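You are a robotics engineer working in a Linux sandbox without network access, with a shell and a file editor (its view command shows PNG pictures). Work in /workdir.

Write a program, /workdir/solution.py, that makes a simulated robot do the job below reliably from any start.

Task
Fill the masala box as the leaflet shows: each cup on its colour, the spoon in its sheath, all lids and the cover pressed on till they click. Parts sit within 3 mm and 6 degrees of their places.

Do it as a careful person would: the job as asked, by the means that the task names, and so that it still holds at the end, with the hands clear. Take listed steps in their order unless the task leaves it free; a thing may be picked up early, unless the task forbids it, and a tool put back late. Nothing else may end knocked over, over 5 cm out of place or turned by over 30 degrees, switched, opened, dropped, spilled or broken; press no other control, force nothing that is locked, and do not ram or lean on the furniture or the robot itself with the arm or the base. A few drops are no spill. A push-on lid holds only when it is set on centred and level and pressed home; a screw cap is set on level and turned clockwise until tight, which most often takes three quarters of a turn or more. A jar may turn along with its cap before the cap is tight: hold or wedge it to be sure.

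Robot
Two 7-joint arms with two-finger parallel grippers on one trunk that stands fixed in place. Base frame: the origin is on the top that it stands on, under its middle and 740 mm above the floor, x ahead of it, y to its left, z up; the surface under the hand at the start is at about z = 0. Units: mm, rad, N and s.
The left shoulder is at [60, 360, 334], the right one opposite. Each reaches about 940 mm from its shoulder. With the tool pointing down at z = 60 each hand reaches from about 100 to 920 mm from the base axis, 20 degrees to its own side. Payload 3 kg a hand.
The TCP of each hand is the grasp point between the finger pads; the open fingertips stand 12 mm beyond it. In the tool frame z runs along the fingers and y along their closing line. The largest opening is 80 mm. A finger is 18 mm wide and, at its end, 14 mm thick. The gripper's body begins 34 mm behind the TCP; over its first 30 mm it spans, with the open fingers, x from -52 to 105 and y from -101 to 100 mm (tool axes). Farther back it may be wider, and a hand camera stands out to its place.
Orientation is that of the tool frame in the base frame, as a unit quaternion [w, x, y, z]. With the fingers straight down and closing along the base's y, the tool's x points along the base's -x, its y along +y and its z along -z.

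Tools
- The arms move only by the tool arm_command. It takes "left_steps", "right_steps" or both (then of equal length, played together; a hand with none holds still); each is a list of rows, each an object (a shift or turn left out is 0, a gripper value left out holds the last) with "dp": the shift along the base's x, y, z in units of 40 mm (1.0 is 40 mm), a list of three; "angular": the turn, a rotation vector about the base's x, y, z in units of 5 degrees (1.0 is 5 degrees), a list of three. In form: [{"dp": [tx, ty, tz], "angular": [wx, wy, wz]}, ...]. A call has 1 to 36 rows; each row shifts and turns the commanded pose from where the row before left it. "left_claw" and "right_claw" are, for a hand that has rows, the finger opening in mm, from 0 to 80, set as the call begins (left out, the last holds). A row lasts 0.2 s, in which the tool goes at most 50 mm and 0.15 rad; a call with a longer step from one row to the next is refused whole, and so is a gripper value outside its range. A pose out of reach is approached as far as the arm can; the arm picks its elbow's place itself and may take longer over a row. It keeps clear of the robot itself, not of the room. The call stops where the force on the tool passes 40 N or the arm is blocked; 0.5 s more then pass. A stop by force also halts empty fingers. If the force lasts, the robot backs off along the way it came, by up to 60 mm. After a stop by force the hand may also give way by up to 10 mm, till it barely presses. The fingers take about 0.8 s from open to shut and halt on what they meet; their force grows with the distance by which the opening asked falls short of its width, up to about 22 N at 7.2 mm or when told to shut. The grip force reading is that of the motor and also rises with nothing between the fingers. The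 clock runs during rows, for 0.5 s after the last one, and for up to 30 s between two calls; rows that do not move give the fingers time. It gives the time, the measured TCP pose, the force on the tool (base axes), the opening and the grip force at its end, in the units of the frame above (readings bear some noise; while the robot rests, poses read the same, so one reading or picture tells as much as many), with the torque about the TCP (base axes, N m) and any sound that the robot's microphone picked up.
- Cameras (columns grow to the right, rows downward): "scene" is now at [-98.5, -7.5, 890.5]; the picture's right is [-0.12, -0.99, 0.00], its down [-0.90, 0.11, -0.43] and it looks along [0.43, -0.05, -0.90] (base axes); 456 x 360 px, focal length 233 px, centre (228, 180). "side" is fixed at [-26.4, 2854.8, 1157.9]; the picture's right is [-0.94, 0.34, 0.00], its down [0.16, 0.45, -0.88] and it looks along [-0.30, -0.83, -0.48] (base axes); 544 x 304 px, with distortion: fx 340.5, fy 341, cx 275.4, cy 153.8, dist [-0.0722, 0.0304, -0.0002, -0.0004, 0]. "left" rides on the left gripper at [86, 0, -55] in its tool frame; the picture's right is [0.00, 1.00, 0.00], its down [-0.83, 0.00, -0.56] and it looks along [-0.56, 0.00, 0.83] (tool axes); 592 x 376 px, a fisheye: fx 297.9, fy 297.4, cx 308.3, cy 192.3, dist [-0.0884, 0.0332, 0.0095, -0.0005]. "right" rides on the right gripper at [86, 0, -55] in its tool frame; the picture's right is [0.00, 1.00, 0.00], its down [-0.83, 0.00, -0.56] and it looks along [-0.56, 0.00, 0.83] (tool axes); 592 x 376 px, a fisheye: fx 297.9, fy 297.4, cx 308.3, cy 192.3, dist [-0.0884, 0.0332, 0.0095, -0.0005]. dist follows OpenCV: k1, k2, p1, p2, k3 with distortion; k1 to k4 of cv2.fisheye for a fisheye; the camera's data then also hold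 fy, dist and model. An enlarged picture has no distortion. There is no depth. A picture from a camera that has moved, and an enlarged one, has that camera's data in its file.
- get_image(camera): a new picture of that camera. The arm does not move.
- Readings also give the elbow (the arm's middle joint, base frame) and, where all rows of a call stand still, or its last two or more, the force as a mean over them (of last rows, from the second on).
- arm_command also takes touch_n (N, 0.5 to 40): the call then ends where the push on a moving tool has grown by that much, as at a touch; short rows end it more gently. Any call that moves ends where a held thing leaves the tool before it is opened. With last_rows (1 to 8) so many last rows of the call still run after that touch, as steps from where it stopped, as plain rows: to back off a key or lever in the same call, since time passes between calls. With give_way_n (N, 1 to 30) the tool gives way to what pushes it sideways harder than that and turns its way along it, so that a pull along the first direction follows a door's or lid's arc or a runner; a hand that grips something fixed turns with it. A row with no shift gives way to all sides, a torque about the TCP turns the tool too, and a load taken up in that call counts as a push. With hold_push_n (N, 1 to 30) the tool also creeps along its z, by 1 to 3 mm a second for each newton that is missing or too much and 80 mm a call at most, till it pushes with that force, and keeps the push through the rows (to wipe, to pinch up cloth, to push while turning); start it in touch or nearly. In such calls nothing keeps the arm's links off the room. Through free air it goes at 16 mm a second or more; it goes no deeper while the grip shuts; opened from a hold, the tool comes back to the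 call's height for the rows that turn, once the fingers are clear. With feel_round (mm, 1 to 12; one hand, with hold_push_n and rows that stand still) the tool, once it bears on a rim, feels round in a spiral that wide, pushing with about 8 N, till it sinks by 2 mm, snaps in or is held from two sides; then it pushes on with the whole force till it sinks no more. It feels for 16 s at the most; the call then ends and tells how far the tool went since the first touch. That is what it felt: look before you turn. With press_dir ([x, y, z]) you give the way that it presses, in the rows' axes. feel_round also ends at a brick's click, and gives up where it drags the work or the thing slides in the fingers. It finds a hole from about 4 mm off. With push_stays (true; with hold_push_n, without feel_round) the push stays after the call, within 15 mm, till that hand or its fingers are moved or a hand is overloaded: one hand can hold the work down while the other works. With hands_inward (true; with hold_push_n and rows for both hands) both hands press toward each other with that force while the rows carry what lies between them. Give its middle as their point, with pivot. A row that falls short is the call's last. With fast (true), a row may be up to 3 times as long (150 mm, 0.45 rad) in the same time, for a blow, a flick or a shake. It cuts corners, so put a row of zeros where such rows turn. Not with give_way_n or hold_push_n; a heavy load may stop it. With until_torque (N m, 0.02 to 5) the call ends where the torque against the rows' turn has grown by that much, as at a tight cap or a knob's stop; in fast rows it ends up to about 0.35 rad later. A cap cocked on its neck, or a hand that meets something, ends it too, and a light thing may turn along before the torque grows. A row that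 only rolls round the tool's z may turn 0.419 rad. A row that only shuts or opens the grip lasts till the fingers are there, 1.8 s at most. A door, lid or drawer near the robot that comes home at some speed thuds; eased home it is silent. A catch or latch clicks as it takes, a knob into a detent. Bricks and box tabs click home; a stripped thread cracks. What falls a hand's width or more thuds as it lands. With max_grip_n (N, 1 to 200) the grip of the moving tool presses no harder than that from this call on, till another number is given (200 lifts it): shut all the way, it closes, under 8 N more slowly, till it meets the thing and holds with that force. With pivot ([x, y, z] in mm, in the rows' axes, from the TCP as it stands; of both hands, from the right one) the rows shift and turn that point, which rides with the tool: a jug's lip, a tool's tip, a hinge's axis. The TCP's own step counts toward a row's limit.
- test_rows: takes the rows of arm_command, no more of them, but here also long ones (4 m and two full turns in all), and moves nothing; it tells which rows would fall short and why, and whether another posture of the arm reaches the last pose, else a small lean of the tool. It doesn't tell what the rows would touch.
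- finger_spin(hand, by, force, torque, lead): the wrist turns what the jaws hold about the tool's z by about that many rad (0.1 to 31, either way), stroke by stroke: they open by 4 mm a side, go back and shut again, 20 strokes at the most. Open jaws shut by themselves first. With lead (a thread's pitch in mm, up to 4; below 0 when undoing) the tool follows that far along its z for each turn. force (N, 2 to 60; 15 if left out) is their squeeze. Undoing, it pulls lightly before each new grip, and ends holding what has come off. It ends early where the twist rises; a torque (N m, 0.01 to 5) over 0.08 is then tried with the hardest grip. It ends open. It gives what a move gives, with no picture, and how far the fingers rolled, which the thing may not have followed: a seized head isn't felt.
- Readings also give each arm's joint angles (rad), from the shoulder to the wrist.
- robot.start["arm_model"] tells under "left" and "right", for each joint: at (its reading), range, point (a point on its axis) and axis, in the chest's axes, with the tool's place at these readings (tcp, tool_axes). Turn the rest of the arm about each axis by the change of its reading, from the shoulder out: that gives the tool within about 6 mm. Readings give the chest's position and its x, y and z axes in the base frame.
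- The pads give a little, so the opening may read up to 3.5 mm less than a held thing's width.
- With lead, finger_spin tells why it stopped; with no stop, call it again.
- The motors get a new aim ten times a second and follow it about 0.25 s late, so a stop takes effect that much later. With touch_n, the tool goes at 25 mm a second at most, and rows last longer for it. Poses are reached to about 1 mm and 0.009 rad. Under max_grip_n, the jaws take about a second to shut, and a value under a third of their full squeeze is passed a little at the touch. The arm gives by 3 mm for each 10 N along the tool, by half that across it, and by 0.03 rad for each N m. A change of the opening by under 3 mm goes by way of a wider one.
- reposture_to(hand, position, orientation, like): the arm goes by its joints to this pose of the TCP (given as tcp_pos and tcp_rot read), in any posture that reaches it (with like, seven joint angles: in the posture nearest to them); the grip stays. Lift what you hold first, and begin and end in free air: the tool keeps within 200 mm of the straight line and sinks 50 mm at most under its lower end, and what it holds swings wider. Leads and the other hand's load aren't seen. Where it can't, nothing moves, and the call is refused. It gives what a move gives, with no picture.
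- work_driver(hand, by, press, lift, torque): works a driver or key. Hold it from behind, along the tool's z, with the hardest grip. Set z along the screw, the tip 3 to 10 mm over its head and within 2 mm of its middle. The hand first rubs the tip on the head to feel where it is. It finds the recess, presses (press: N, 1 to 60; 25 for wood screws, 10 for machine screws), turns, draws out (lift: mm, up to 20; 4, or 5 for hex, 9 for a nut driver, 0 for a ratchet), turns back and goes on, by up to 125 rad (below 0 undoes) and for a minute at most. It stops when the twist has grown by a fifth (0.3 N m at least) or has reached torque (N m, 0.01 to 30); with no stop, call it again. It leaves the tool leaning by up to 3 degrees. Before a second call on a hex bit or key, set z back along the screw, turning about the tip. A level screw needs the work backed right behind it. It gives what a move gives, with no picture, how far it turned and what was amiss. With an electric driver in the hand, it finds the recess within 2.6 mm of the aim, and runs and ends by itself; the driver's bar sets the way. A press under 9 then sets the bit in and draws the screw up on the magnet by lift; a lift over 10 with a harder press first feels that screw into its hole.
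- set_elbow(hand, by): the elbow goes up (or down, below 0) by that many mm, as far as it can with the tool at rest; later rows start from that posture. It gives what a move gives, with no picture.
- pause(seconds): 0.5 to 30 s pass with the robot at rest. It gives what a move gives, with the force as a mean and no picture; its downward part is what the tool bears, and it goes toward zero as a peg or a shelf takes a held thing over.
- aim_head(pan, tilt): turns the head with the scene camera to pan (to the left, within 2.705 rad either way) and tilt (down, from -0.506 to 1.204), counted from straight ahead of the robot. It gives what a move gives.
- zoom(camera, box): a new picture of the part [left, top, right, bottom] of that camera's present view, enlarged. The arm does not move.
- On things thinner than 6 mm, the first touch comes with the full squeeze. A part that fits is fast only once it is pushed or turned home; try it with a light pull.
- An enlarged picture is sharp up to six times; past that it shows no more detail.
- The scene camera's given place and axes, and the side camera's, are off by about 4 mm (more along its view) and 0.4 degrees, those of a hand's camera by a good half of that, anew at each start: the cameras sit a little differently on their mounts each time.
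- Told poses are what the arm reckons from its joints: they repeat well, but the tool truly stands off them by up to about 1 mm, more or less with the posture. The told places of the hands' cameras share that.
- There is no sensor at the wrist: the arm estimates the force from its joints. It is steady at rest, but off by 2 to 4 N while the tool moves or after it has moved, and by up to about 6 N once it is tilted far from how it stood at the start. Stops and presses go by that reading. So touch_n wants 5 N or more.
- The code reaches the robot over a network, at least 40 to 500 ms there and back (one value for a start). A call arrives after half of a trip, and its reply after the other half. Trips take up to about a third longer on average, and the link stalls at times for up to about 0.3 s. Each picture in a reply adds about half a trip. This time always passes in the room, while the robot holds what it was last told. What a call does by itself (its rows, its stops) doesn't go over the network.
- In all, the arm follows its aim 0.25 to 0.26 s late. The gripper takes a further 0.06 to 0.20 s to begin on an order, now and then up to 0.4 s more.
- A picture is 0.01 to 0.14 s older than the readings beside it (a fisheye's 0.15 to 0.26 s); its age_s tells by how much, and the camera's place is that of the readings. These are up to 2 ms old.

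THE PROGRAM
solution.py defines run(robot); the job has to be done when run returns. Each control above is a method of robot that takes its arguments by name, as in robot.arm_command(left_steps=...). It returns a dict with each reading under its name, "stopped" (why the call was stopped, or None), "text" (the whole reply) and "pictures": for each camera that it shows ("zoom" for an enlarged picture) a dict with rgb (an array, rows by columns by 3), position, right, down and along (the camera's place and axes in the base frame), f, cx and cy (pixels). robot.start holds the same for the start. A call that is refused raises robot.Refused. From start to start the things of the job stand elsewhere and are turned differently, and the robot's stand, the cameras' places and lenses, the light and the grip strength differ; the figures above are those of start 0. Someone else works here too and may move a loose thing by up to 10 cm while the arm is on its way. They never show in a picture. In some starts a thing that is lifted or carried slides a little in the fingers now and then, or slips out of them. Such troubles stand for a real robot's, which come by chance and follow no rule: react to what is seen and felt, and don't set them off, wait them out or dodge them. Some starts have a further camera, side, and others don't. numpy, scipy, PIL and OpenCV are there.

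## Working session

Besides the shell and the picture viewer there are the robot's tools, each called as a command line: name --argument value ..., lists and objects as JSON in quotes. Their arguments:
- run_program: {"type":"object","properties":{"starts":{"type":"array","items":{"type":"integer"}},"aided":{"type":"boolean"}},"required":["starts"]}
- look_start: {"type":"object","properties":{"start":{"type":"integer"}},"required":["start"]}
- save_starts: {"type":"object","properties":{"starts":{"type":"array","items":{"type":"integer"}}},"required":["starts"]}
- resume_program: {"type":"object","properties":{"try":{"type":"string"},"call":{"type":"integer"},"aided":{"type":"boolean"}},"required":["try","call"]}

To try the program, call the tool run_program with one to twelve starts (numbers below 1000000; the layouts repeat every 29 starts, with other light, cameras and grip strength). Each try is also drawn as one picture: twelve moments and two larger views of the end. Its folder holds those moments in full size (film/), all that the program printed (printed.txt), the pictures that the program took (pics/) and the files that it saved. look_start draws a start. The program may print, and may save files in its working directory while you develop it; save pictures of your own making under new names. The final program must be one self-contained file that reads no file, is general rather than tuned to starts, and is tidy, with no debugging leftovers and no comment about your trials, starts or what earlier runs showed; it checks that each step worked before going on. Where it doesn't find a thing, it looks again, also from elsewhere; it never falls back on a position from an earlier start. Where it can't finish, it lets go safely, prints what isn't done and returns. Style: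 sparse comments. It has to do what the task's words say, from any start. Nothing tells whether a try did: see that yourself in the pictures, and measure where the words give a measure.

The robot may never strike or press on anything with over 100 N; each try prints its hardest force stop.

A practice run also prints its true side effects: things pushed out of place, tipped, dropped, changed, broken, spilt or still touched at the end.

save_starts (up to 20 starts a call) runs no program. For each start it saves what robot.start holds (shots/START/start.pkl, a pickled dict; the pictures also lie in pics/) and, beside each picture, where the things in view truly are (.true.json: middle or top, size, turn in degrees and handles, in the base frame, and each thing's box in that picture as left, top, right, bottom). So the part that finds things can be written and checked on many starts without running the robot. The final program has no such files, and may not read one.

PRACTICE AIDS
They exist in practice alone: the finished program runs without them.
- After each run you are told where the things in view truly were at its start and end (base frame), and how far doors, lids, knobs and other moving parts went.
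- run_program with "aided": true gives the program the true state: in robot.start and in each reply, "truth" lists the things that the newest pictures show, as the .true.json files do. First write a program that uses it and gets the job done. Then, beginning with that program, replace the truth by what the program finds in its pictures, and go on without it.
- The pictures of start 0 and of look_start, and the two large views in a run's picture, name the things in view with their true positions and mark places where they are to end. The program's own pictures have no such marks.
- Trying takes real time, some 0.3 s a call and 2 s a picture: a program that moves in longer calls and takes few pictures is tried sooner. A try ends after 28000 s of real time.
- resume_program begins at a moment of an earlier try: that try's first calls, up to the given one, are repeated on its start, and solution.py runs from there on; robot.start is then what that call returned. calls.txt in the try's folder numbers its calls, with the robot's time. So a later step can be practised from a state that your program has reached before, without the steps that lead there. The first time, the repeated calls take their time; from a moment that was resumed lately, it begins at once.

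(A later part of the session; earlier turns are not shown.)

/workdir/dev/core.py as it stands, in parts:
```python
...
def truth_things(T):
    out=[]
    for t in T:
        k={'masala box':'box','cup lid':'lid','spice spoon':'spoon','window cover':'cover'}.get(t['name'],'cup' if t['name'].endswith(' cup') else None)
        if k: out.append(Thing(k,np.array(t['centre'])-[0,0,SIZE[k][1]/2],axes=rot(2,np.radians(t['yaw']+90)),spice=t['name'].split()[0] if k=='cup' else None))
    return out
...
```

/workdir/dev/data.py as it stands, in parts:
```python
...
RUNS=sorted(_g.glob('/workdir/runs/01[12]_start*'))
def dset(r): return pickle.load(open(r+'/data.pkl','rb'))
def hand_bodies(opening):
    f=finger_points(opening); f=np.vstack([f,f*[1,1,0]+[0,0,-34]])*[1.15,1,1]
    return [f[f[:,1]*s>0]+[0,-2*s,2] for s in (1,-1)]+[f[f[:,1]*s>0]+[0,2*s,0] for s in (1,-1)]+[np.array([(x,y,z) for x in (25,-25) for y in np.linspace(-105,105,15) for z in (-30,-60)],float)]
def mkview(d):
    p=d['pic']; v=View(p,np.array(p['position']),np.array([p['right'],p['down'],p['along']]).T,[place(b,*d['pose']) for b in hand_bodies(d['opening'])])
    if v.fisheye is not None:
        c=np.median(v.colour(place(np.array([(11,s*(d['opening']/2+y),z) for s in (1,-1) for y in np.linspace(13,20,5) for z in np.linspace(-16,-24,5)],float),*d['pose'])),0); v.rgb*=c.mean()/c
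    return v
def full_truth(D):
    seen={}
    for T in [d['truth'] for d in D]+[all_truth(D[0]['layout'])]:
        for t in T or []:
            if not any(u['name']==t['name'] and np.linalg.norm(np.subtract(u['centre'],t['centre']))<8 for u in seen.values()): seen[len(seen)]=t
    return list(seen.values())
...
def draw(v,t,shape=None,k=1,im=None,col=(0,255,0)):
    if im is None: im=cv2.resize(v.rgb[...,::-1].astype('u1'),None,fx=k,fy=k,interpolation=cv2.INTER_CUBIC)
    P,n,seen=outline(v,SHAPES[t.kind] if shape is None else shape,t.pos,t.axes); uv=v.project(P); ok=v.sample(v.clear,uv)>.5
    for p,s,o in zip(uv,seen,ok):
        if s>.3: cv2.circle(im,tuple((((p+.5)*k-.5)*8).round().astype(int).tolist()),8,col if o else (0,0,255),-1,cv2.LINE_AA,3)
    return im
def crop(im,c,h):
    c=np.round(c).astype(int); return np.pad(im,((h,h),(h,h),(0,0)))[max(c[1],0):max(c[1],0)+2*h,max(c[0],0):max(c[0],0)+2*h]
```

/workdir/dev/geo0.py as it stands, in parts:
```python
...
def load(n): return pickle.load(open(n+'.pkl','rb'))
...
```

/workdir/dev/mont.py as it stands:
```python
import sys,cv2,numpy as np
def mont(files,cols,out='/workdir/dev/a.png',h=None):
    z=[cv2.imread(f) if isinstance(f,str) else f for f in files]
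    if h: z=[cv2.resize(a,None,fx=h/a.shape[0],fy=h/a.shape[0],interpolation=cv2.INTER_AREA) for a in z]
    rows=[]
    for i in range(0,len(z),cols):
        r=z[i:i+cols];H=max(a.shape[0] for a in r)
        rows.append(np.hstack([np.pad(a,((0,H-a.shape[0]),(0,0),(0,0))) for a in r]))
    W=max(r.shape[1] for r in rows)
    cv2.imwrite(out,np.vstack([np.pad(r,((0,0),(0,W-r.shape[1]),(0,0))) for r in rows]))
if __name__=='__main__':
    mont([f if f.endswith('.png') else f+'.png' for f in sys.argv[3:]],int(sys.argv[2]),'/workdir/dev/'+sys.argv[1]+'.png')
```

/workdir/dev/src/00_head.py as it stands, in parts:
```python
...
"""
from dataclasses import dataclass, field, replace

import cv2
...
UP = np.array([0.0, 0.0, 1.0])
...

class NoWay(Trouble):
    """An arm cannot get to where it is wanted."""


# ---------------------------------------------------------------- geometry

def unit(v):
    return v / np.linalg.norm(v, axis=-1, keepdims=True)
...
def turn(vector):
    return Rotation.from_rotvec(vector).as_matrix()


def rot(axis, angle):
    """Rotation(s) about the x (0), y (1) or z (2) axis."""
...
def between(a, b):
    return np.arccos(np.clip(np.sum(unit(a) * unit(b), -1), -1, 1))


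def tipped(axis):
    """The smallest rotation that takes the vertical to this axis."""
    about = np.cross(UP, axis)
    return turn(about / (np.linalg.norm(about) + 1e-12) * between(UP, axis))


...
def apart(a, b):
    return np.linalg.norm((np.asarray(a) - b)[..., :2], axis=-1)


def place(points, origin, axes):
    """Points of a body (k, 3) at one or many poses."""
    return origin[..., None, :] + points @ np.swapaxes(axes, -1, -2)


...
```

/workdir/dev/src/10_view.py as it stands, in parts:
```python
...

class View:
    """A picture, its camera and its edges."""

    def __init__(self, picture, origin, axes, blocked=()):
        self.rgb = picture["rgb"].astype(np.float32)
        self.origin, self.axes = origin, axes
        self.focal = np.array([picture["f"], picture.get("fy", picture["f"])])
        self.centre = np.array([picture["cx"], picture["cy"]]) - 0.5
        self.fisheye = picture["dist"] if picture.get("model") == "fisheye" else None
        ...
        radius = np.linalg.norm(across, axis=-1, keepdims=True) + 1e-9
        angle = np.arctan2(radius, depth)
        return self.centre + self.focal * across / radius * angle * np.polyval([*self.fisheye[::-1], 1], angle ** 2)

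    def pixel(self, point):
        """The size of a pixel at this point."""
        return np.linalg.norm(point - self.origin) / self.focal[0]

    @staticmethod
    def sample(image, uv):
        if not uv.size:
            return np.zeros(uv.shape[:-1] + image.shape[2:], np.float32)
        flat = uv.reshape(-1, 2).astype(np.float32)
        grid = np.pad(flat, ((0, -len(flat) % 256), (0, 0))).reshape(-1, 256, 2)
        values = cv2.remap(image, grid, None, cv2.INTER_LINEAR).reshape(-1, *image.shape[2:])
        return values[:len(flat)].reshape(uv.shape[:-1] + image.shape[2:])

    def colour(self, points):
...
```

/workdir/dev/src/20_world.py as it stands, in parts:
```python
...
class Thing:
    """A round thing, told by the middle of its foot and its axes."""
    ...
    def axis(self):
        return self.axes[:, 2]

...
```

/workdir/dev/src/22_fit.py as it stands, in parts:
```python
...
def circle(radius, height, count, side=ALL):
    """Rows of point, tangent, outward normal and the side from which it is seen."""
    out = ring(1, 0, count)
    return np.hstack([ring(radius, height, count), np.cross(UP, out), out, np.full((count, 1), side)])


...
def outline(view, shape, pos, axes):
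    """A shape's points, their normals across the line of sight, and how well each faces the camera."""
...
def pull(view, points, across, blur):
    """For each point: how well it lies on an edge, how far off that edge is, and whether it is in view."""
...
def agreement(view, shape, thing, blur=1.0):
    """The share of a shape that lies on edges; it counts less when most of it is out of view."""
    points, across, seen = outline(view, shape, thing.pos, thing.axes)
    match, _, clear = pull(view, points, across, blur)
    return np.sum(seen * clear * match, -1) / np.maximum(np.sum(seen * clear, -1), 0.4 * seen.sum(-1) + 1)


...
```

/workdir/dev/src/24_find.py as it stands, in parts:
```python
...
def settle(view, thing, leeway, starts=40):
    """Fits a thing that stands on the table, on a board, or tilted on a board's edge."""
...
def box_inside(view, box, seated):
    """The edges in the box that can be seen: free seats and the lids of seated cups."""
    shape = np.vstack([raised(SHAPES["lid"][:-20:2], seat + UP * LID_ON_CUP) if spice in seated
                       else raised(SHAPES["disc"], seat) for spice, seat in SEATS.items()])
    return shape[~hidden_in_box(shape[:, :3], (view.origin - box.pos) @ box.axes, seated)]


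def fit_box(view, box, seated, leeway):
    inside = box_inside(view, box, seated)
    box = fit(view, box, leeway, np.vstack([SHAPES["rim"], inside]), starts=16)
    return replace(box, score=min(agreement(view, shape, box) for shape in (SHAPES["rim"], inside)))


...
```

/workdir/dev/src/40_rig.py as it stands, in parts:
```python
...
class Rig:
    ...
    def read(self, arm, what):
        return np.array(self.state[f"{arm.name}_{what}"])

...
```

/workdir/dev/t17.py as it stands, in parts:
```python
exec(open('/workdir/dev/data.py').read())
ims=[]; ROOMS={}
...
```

View /workdir/dev/a.png

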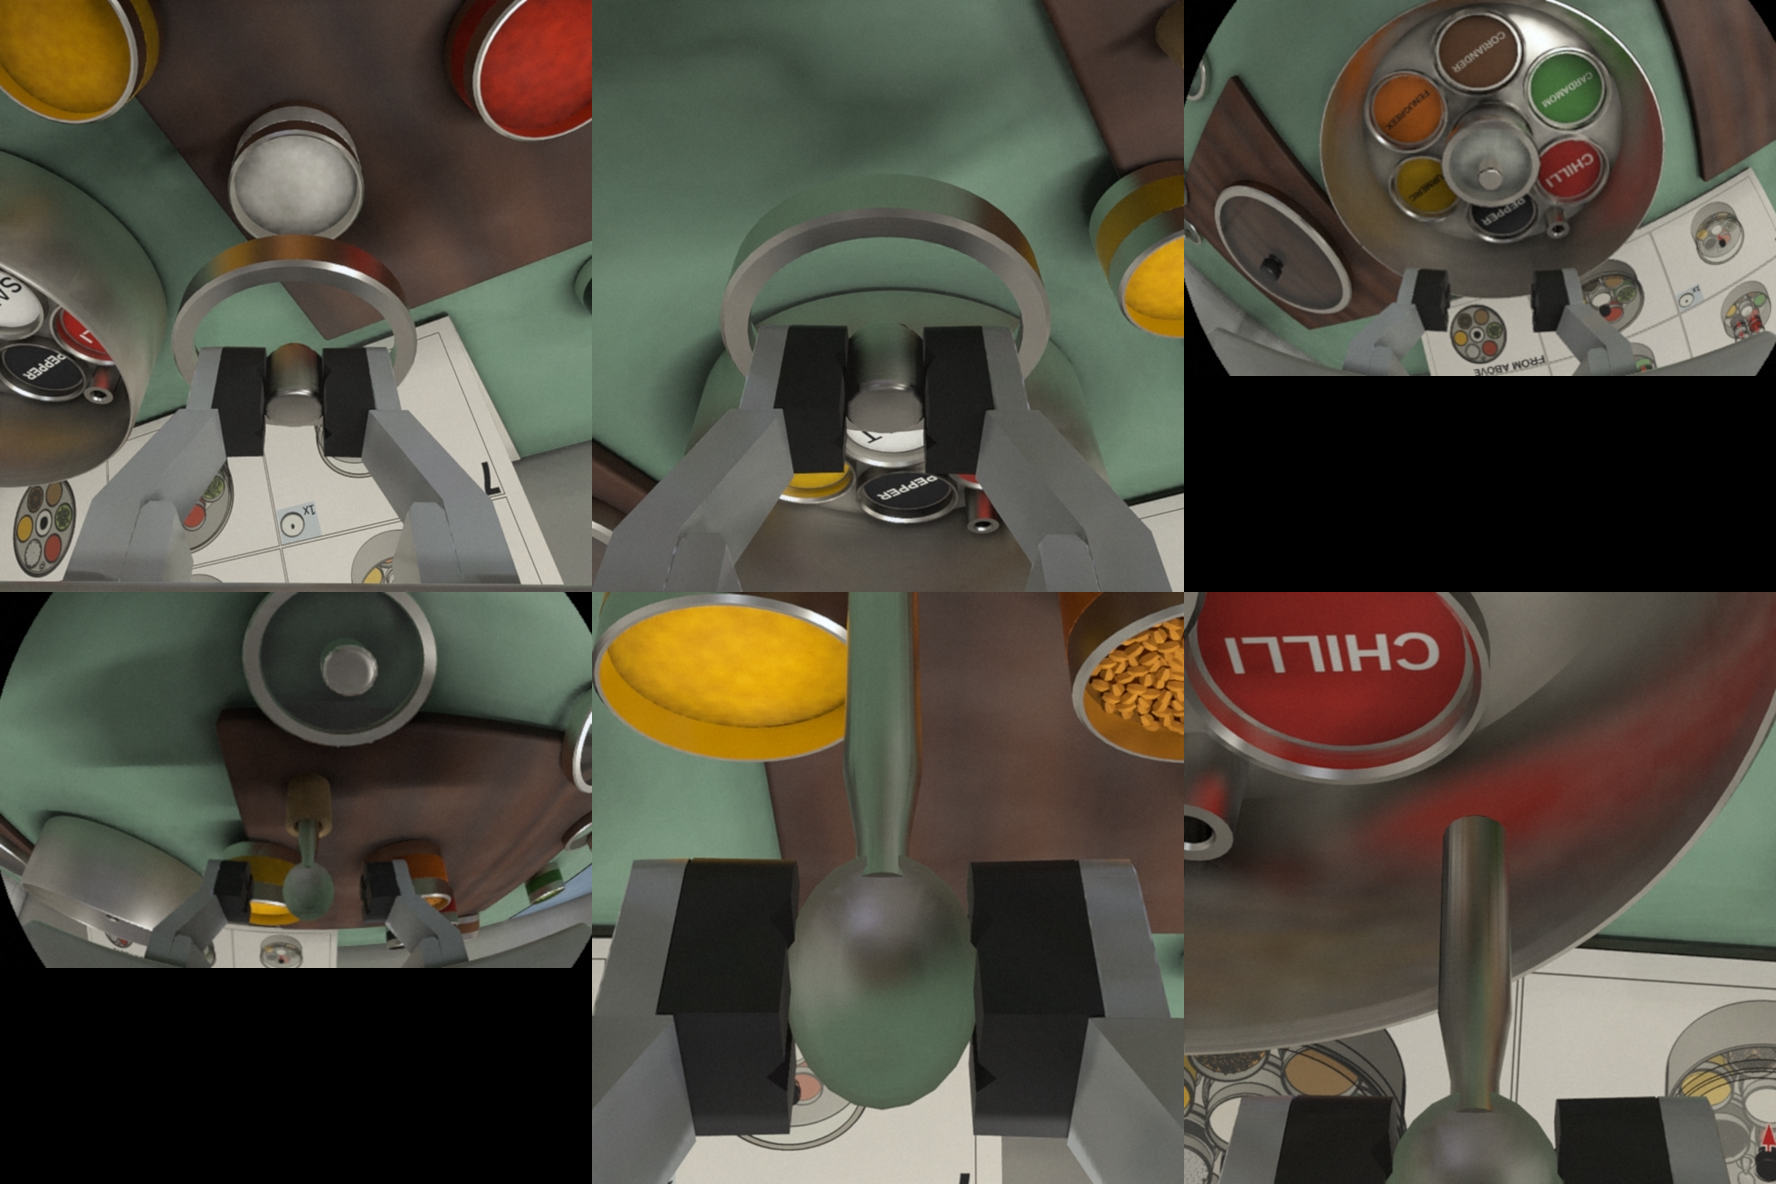

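View /workdir/dev/b.png

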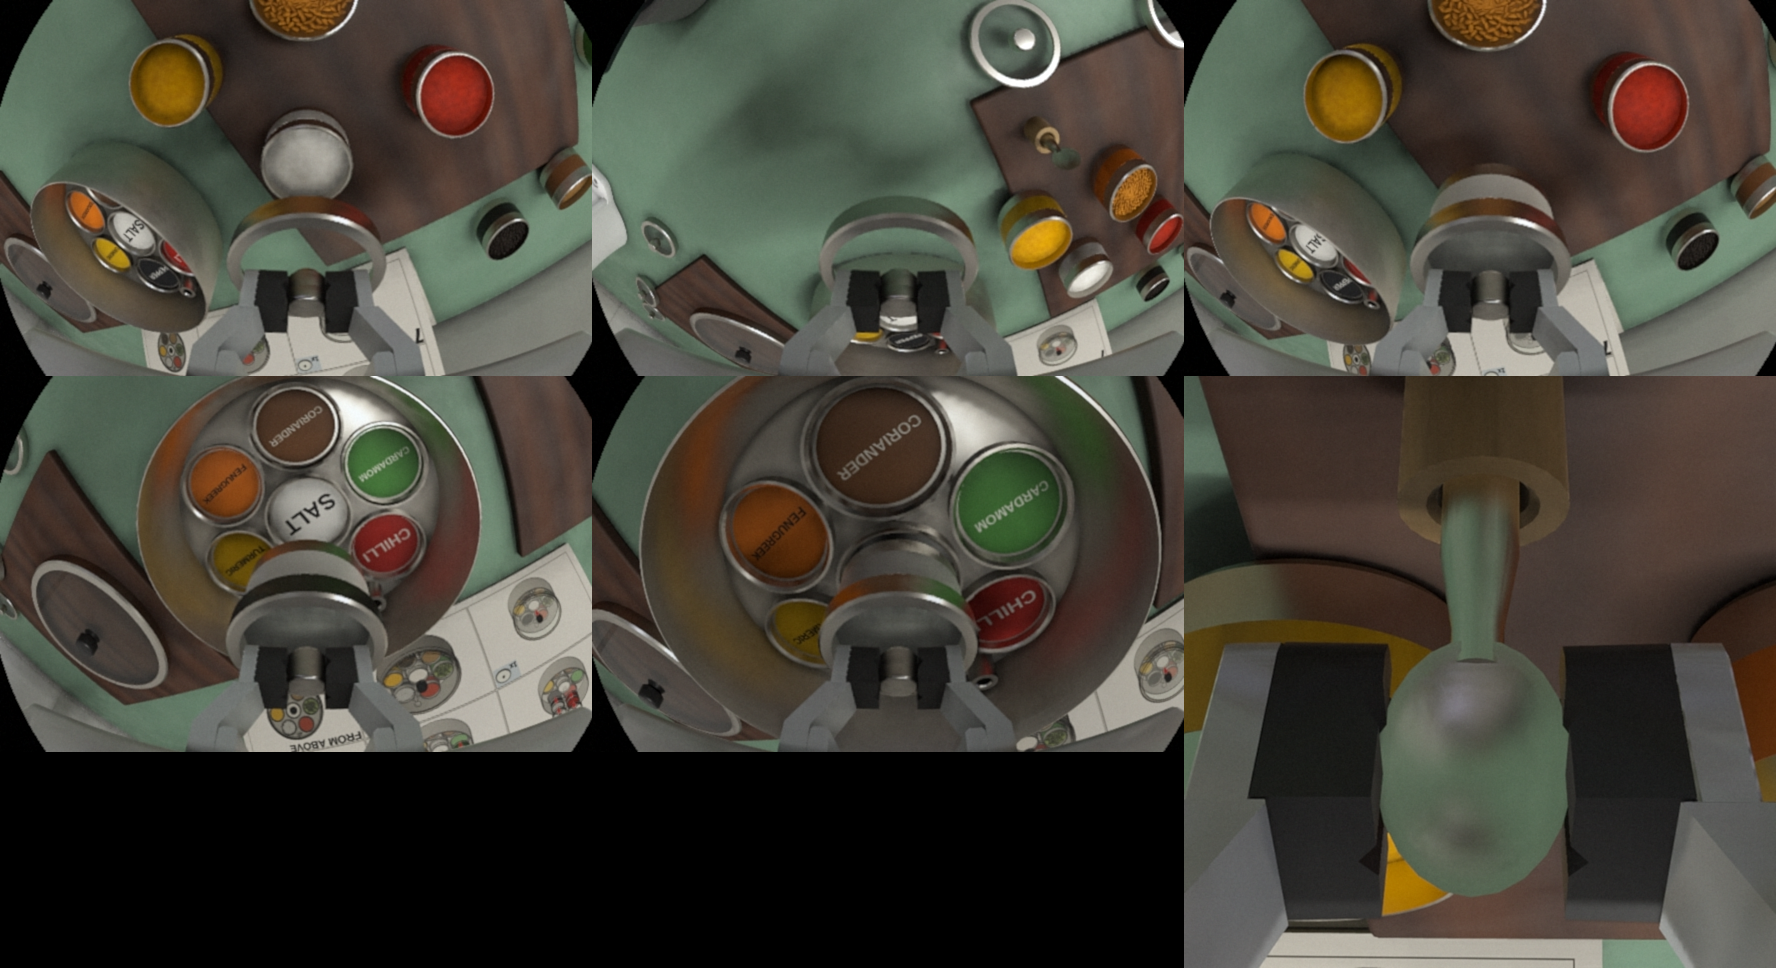

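```bash
cd /workdir; python - <<'E'
import re
p='dev/src/10_view.py'; s=open(p).read()
old=s[s.index('class View:'):s.index('    @staticmethod\n    def sample')]
new='''class Lens:
    """A camera at one place."""

    def __init__(self, picture, origin, axes):
        self.origin, self.axes = origin, axes
        self.size = np.array(picture["rgb"].shape[1::-1])
        self.focal = np.array([picture["f"], picture.get("fy", picture["f"])])
        self.centre = np.array([picture["cx"], picture["cy"]]) - 0.5
        self.fisheye = picture["dist"] if picture.get("model") == "fisheye" else None

    def project(self, points):
        local = (points - self.origin) @ self.axes
        across, depth = local[..., :2], local[..., 2:]
        if self.fisheye is None:
            return self.centre + self.focal * across / np.maximum(depth, 1)
        radius = np.linalg.norm(across, axis=-1, keepdims=True) + 1e-9
        angle = np.arctan2(radius, depth)
        return self.centre + self.focal * across / radius * angle * np.polyval([*self.fisheye[::-1], 1], angle ** 2)

    def pixel(self, point):
        """The size of a pixel at this point."""
        return np.linalg.norm(point - self.origin) / self.focal[0]


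class View(Lens):
    """A picture, its edges, and the part of it that is clear of the hand."""

    def __init__(self, picture, origin, axes):
        super().__init__(picture, origin, axes)
        self.rgb = picture["rgb"].astype(np.float32)
        self.clear = np.zeros(self.rgb.shape[:2], np.float32)
        self.clear[3:-3, 3:-3] = 1
        if self.fisheye is not None:
            rows, columns = np.indices(self.clear.shape)
            self.clear[np.hypot(columns - self.centre[0], rows - self.centre[1]) > 0.93 * self.focal[0]] = 0
        self.fields = {}

    def without(self, bodies):
        """The same view, less what these convex bodies hide."""
        view = copy(self)
        view.clear = self.clear.copy()
        for points in bodies:
            ahead = points[between(points - self.origin, self.axes[:, 2]) < 1.3]
            if len(ahead) > 2:
                cv2.fillConvexPoly(view.clear, cv2.convexHull(self.project(ahead).round().astype(np.int32)), 0)
        return view

'''
s=s.replace(old,new); open(p,'w').write(s)
p='dev/src/00_head.py'; s=open(p).read()
s=s.replace('from dataclasses import dataclass, field, replace\n','from copy import copy\nfrom dataclasses import dataclass, field, replace\nfrom functools import partial\n')
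s=s.replace('''class NoWay(Trouble):
    """An arm cannot get to where it is wanted."""
''','''class NoWay(Trouble):
    """An arm cannot get to where it is wanted."""


class Lost(Trouble):
    """It is not known where a thing is."""
''')
s=s.replace('''def tipped(axis):
    """The smallest rotation that takes the vertical to this axis."""
    about = np.cross(UP, axis)
    return turn(about / (np.linalg.norm(about) + 1e-12) * between(UP, axis))
''','''def swing(a, b):
    """The smallest rotation that takes one direction to another."""
    about = np.cross(a, b)
    return turn(about / (np.linalg.norm(about) + 1e-12) * between(a, b))
''')
open(p,'w').write(s)
p='dev/data.py'; s=open(p).read()
s=s.replace(""".T,[place(b,*d['pose']) for b in hand_bodies(d['opening'])])""",""".T).without([place(b,*d['pose']) for b in hand_bodies(d['opening'])])""")
open(p,'w').write(s)
E
cat > dev/src/26_mount.py <<'E'
def mount_error(shots, box):
    """How a hand camera is shifted and turned on its mount (tool axes), from (view, tool axes) of the empty box."""
    leeway = np.r_[3, 3, 3, 0.006, 0.006, 0.006, 20, 20, 0.1]
    change, views = np.zeros(9), [copy(view) for view, _ in shots]
    for blur in np.repeat([8.0, 4.0, 2.0, 1.0], 5):
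        firmness, force = np.diag(leeway ** -2.0), -change / leeway ** 2
        moved = replace(box, pos=box.pos * [1, 1, 0] + [*change[6:8], 0], axes=rot(2, change[8]) @ box.axes)
        for view, (told, tool) in zip(views, shots):
            view.origin, view.axes = told.origin + tool @ change[:3], turn(tool @ change[3:6]) @ told.axes
            shape = np.vstack([SHAPES["rim"], box_inside(view, moved, ())])
            points, across, seen = outline(view, shape, moved.pos, moved.axes)
            match, offset, clear = pull(view, points, across, blur)
            slope = np.hstack([-across @ tool, -np.cross(points - view.origin, across) @ tool,
                               across[:, :2], np.cross(points - moved.pos, across)[:, 2:]])
            weighted = slope.T * seen * clear * match / (blur * view.pixel(moved.pos)) ** 2
            firmness, force = firmness + weighted @ slope, force + weighted @ offset
        change += np.linalg.solve(firmness, force)
    return change[:6], replace(moved, score=min(agreement(view, SHAPES["rim"], moved) for view in views))
E
cat > dev/t18.py <<'E'
exec(open('/workdir/dev/data.py').read())
ER={}
def fixed(d,m):
    v=mkview(d); tool=d['pose'][1]; v.origin=v.origin+tool@m[:3]; v.axes=turn(tool@m[3:])@v.axes; return v
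M={}
for r in RUNS:
    D=dset(r); T=full_truth(D); TH=truth_things(T); tb=[t for t in TH if t.kind=='box'][0]
    S=[(mkview(d),d['pose'][1]) for d in D if d['tag'] in('zoom','roll') and d['thing'][0]=='box']
    if not S: continue
    t0=time.time(); b0=fit_box(S[0][0],replace(tb,pos=tb.pos+[2,-2,0]),(),[8,8,6,0,0,0.1]); m,b=mount_error(S,b0); M[r]=m
    print(r[-3:],len(S),m[:3],np.degrees(m[3:]),'box',b.pos-tb.pos,'%.2f'%b.score,[round(agreement(fixed(d,m),box_inside(fixed(d,m),b,()),b),2) for d in D if d['tag'] in('zoom','roll') and d['thing'][0]=='box'],'%.1fs'%(time.time()-t0))
    for d in D:
        if d['tag']=='zoom' and d['thing'][0] in('cup','lid') and d['arm']=='left':
            kind=d['thing'][0]; t=Thing(kind,d['thing'][1]+[3,-2,0]); t.pos[2]=6; tt=min(T,key=lambda u:apart(u['centre'],t.pos))
            f=settle(fixed(d,m),t,10); e=np.r_[f.at(SIZE[kind][1]/2)-tt['centre'],np.degrees(f.tilt)-tt['tilt'],f.score]
            ER.setdefault((kind,tt['tilt']>0),[]).append(e)
            if np.abs(e[:3]).max()>1.6 or abs(e[3])>1.5: print('    ',kind,d['thing'][2],tt['tilt'],e)
for k,e in ER.items(): print(k,len(e),'mean',np.mean(e,0),'std',np.std(e,0),'min',np.min(e,0)[4])
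pickle.dump(M,open('/tmp/mounts.pkl','wb'))
E
python dev/t18.py
```

```text
116 3 [ 2.98  0.65 -5.65] [ 0.15 -0.04 -0.03] box [-1.17  1.59  0.  ] 0.70 [np.float64(0.81), np.float64(0.8), np.float64(0.81)] 0.7s
     cup coriander 18 [-2.81  0.59  1.75  0.46  0.79]
     cup fenugreek 0 [-1.49  1.98  0.81  0.    0.84]
117 3 [-0.98  0.86  0.51] [-0.13 -0.   -0.01] box [-0.33  0.63  0.  ] 0.70 [np.float64(0.79), np.float64(0.82), np.float64(0.79)] 0.7s
     cup chilli 17 [-1.67  1.07  1.31 -0.17  0.86]
     cup pepper 0 [-1.86 -0.34 -0.15  0.    0.79]
118 3 [0.49 0.96 0.56] [ 0.06 -0.21 -0.02] box [0.24 0.17 0.  ] 0.73 [np.float64(0.81), np.float64(0.8), np.float64(0.85)] 0.7s
     cup coriander 19 [-0.53 -0.96  1.64  0.02  0.77]
119 3 [ 0.87 -0.91 -1.05] [0.25 0.03 0.04] box [ 0.38 -0.99  0.  ] 0.72 [np.float64(0.8), np.float64(0.8), np.float64(0.78)] 0.6s
     cup cardamom 18 [0.73 1.07 1.99 0.35 0.79]
120 3 [3.74 1.   0.01] [-0.01 -0.18 -0.02] box [-0.47  0.08  0.  ] 0.74 [np.float64(0.84), np.float64(0.8), np.float64(0.81)] 0.6s
     cup turmeric 25 [-1.67  0.75  1.51  0.64  0.8 ]
     cup chilli 16 [-1.65  0.87  1.21  0.7   0.83]
     cup coriander 0 [-2.08  0.49  0.53  0.    0.81]
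122 3 [ 0.39 -0.11 -1.26] [ 0.36 -0.14  0.04] box [0.87 1.93 0.  ] 0.71 [np.float64(0.81), np.float64(0.79), np.float64(0.81)] 0.6s
     cup cardamom 19 [-1.77  1.8   2.16  0.59  0.81]
125 3 [ 0.41  2.17 -0.1 ] [ 0.12  0.02 -0.02] box [-0.31 -1.72  0.  ] 0.68 [np.float64(0.8), np.float64(0.83), np.float64(0.8)] 0.6s
126 3 [ 1.26 -0.98 -2.13] [-0.01 -0.02  0.02] box [-0.4   0.79  0.  ] 0.65 [np.float64(0.79), np.float64(0.78), np.float64(0.81)] 0.6s
     cup salt 21 [-1.25  1.09  2.21 -0.01  0.63]
127 3 [ 2.3   0.52 -2.57] [-0.   -0.02 -0.01] box [ 0.9 -0.1  0. ] 0.77 [np.float64(0.79), np.float64(0.84), np.float64(0.8)] 0.6s
137 3 [-1.09 -0.31  4.27] [0.03 0.15 0.03] box [-0.67  0.91  0.  ] 0.63 [np.float64(0.81), np.float64(0.82), np.float64(0.81)] 0.6s
138 3 [2.23 1.08 0.82] [-0.07  0.11 -0.02] box [-0.22  0.2   0.  ] 0.66 [np.float64(0.81), np.float64(0.8), np.float64(0.84)] 0.6s
     cup salt 22 [-1.12  1.21  2.53  0.14  0.61]
140 3 [ 1.2  -0.01 -1.25] [ 0.04 -0.07 -0.  ] box [0.42 0.56 0.  ] 0.73 [np.float64(0.81), np.float64(0.82), np.float64(0.77)] 0.4s
     cup cardamom 22 [0.18 0.19 2.12 0.38 0.82]
143 3 [ 1.21  1.29 -1.39] [ 0.06  0.01 -0.02] box [-0.78  0.26  0.  ] 0.73 [np.float64(0.8), np.float64(0.81), np.float64(0.8)] 0.4s
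('cup', True) 14 mean [-0.97  0.74  1.62  0.31  0.78] std [0.94 0.63 0.53 0.33 0.07] min 0.6055563313228208
('lid', True) 5 mean [-0.51  0.03  0.08  0.62  0.77] std [0.46 0.77 0.45 0.24 0.04] min 0.7147825854544507
('cup', False) 13 mean [-0.89  0.52  0.43  0.    0.79] std [0.74 0.79 0.35 0.   0.06] min 0.6535092328779568
('lid', False) 13 mean [-0.33  0.09 -0.04  0.    0.79] std [0.63 0.63 0.26 0.   0.03] min 0.7456627107628689
```

```bash
cd /workdir; cat > dev/t19.py <<'E'
exec(open('/workdir/dev/data.py').read())
M=pickle.load(open('/tmp/mounts.pkl','rb'))
def fixed(d,m):
    v=mkview(d); tool=d['pose'][1]; v.origin=v.origin+tool@m[:3]; v.axes=turn(tool@m[3:])@v.axes; return v
for kind,cs in (('cup',[(24.4,37,ALL),(26.4,35.9,ALL),(26.4,26.4,NEAR),(26.4,11.5,NEAR),(24.4,30,FAR),(26.4,0,NEAR),(26.4,1,NEAR)]),('lid',[(24.5,10,ALL),(28.5,10,ALL),(29.5,8.6,ALL),(6.8,22.6,ALL),(29.3,0,NEAR),(26.8,1.3,FAR)])):
  acc={c:[] for c in cs}; ims=[]
  for r,m in M.items():
    D=dset(r); T=full_truth(D)
    for d in D:
        if d['tag']=='zoom' and d['thing'][0]==kind and d['arm']=='left':
            t=Thing(kind,d['thing'][1].copy()); tt=min(T,key=lambda u:apart(u['centre'],t.pos))
            if tt['tilt']: continue
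            t.pos[2]=tt['foot_top_z'][0]; v=fixed(d,m); f=fit(v,t,[6,6,0,0,0,0]); ims.append(crop(draw(v,f,k=2),v.project(f.at(20))*2,220))
            for c in cs:
                P,A,seen=outline(v,circle(c[0],c[1],72,c[2]),f.pos,f.axes); out=circle(1,0,72)[:,6:9]
                slope=np.stack([np.sum(A*out,1),A[:,2]],1); x=np.zeros(2)
                for it in range(6):
                    match,off,clear=pull(v,P+out*x[0]+UP*x[1],A,1.0); w=seen*clear*match
                    x+=np.linalg.solve((slope.T*w)@slope+np.eye(2)*.3,(slope.T*w)@off-.3*x)
                acc[c].append([*x,w.sum()/max((seen*clear).sum(),1)])
  for c in cs: print(kind,c,'dr,dz,match',np.median(acc[c],0),np.std(acc[c],0))
  mont(ims[:8],4,'/workdir/dev/'+'ab'[kind=='lid']+'.png')
E
python dev/t19.py
```

```text
cup (24.4, 37, 0) dr,dz,match [0.2  0.29 0.92] [0.07 0.37 0.12]
cup (26.4, 35.9, 0) dr,dz,match [ 0.01 -0.14  0.83] [0.12 0.31 0.04]
cup (26.4, 26.4, 1) dr,dz,match [ 0.03 -0.    0.88] [0.09 0.04 0.3 ]
cup (26.4, 11.5, 1) dr,dz,match [ 0.29 -0.07  0.88] [0.11 0.03 0.32]
cup (24.4, 30, -1) dr,dz,match [0.16 0.01 0.81] [0.06 0.04 0.15]
cup (26.4, 0, 1) dr,dz,match [-0.28  0.04  0.54] [0.22 0.1  0.29]
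cup (26.4, 1, 1) dr,dz,match [-0.19  0.06  0.66] [0.1  0.07 0.3 ]
lid (24.5, 10, 0) dr,dz,match [-0.03 -0.04  0.89] [0.03 0.11 0.02]
lid (28.5, 10, 0) dr,dz,match [0.07 0.01 0.85] [0.05 0.1  0.04]
lid (29.5, 8.6, 0) dr,dz,match [-0.05 -0.12  0.78] [0.06 0.27 0.06]
lid (6.8, 22.6, 0) dr,dz,match [-0.11  0.36  0.81] [0.05 0.16 0.05]
lid (29.3, 0, 1) dr,dz,match [ 0.24 -0.06  0.31] [0.1  0.03 0.31]
lid (26.8, 1.3, -1) dr,dz,match [-0.01  0.    0.67] [0.1  0.12 0.14]
```

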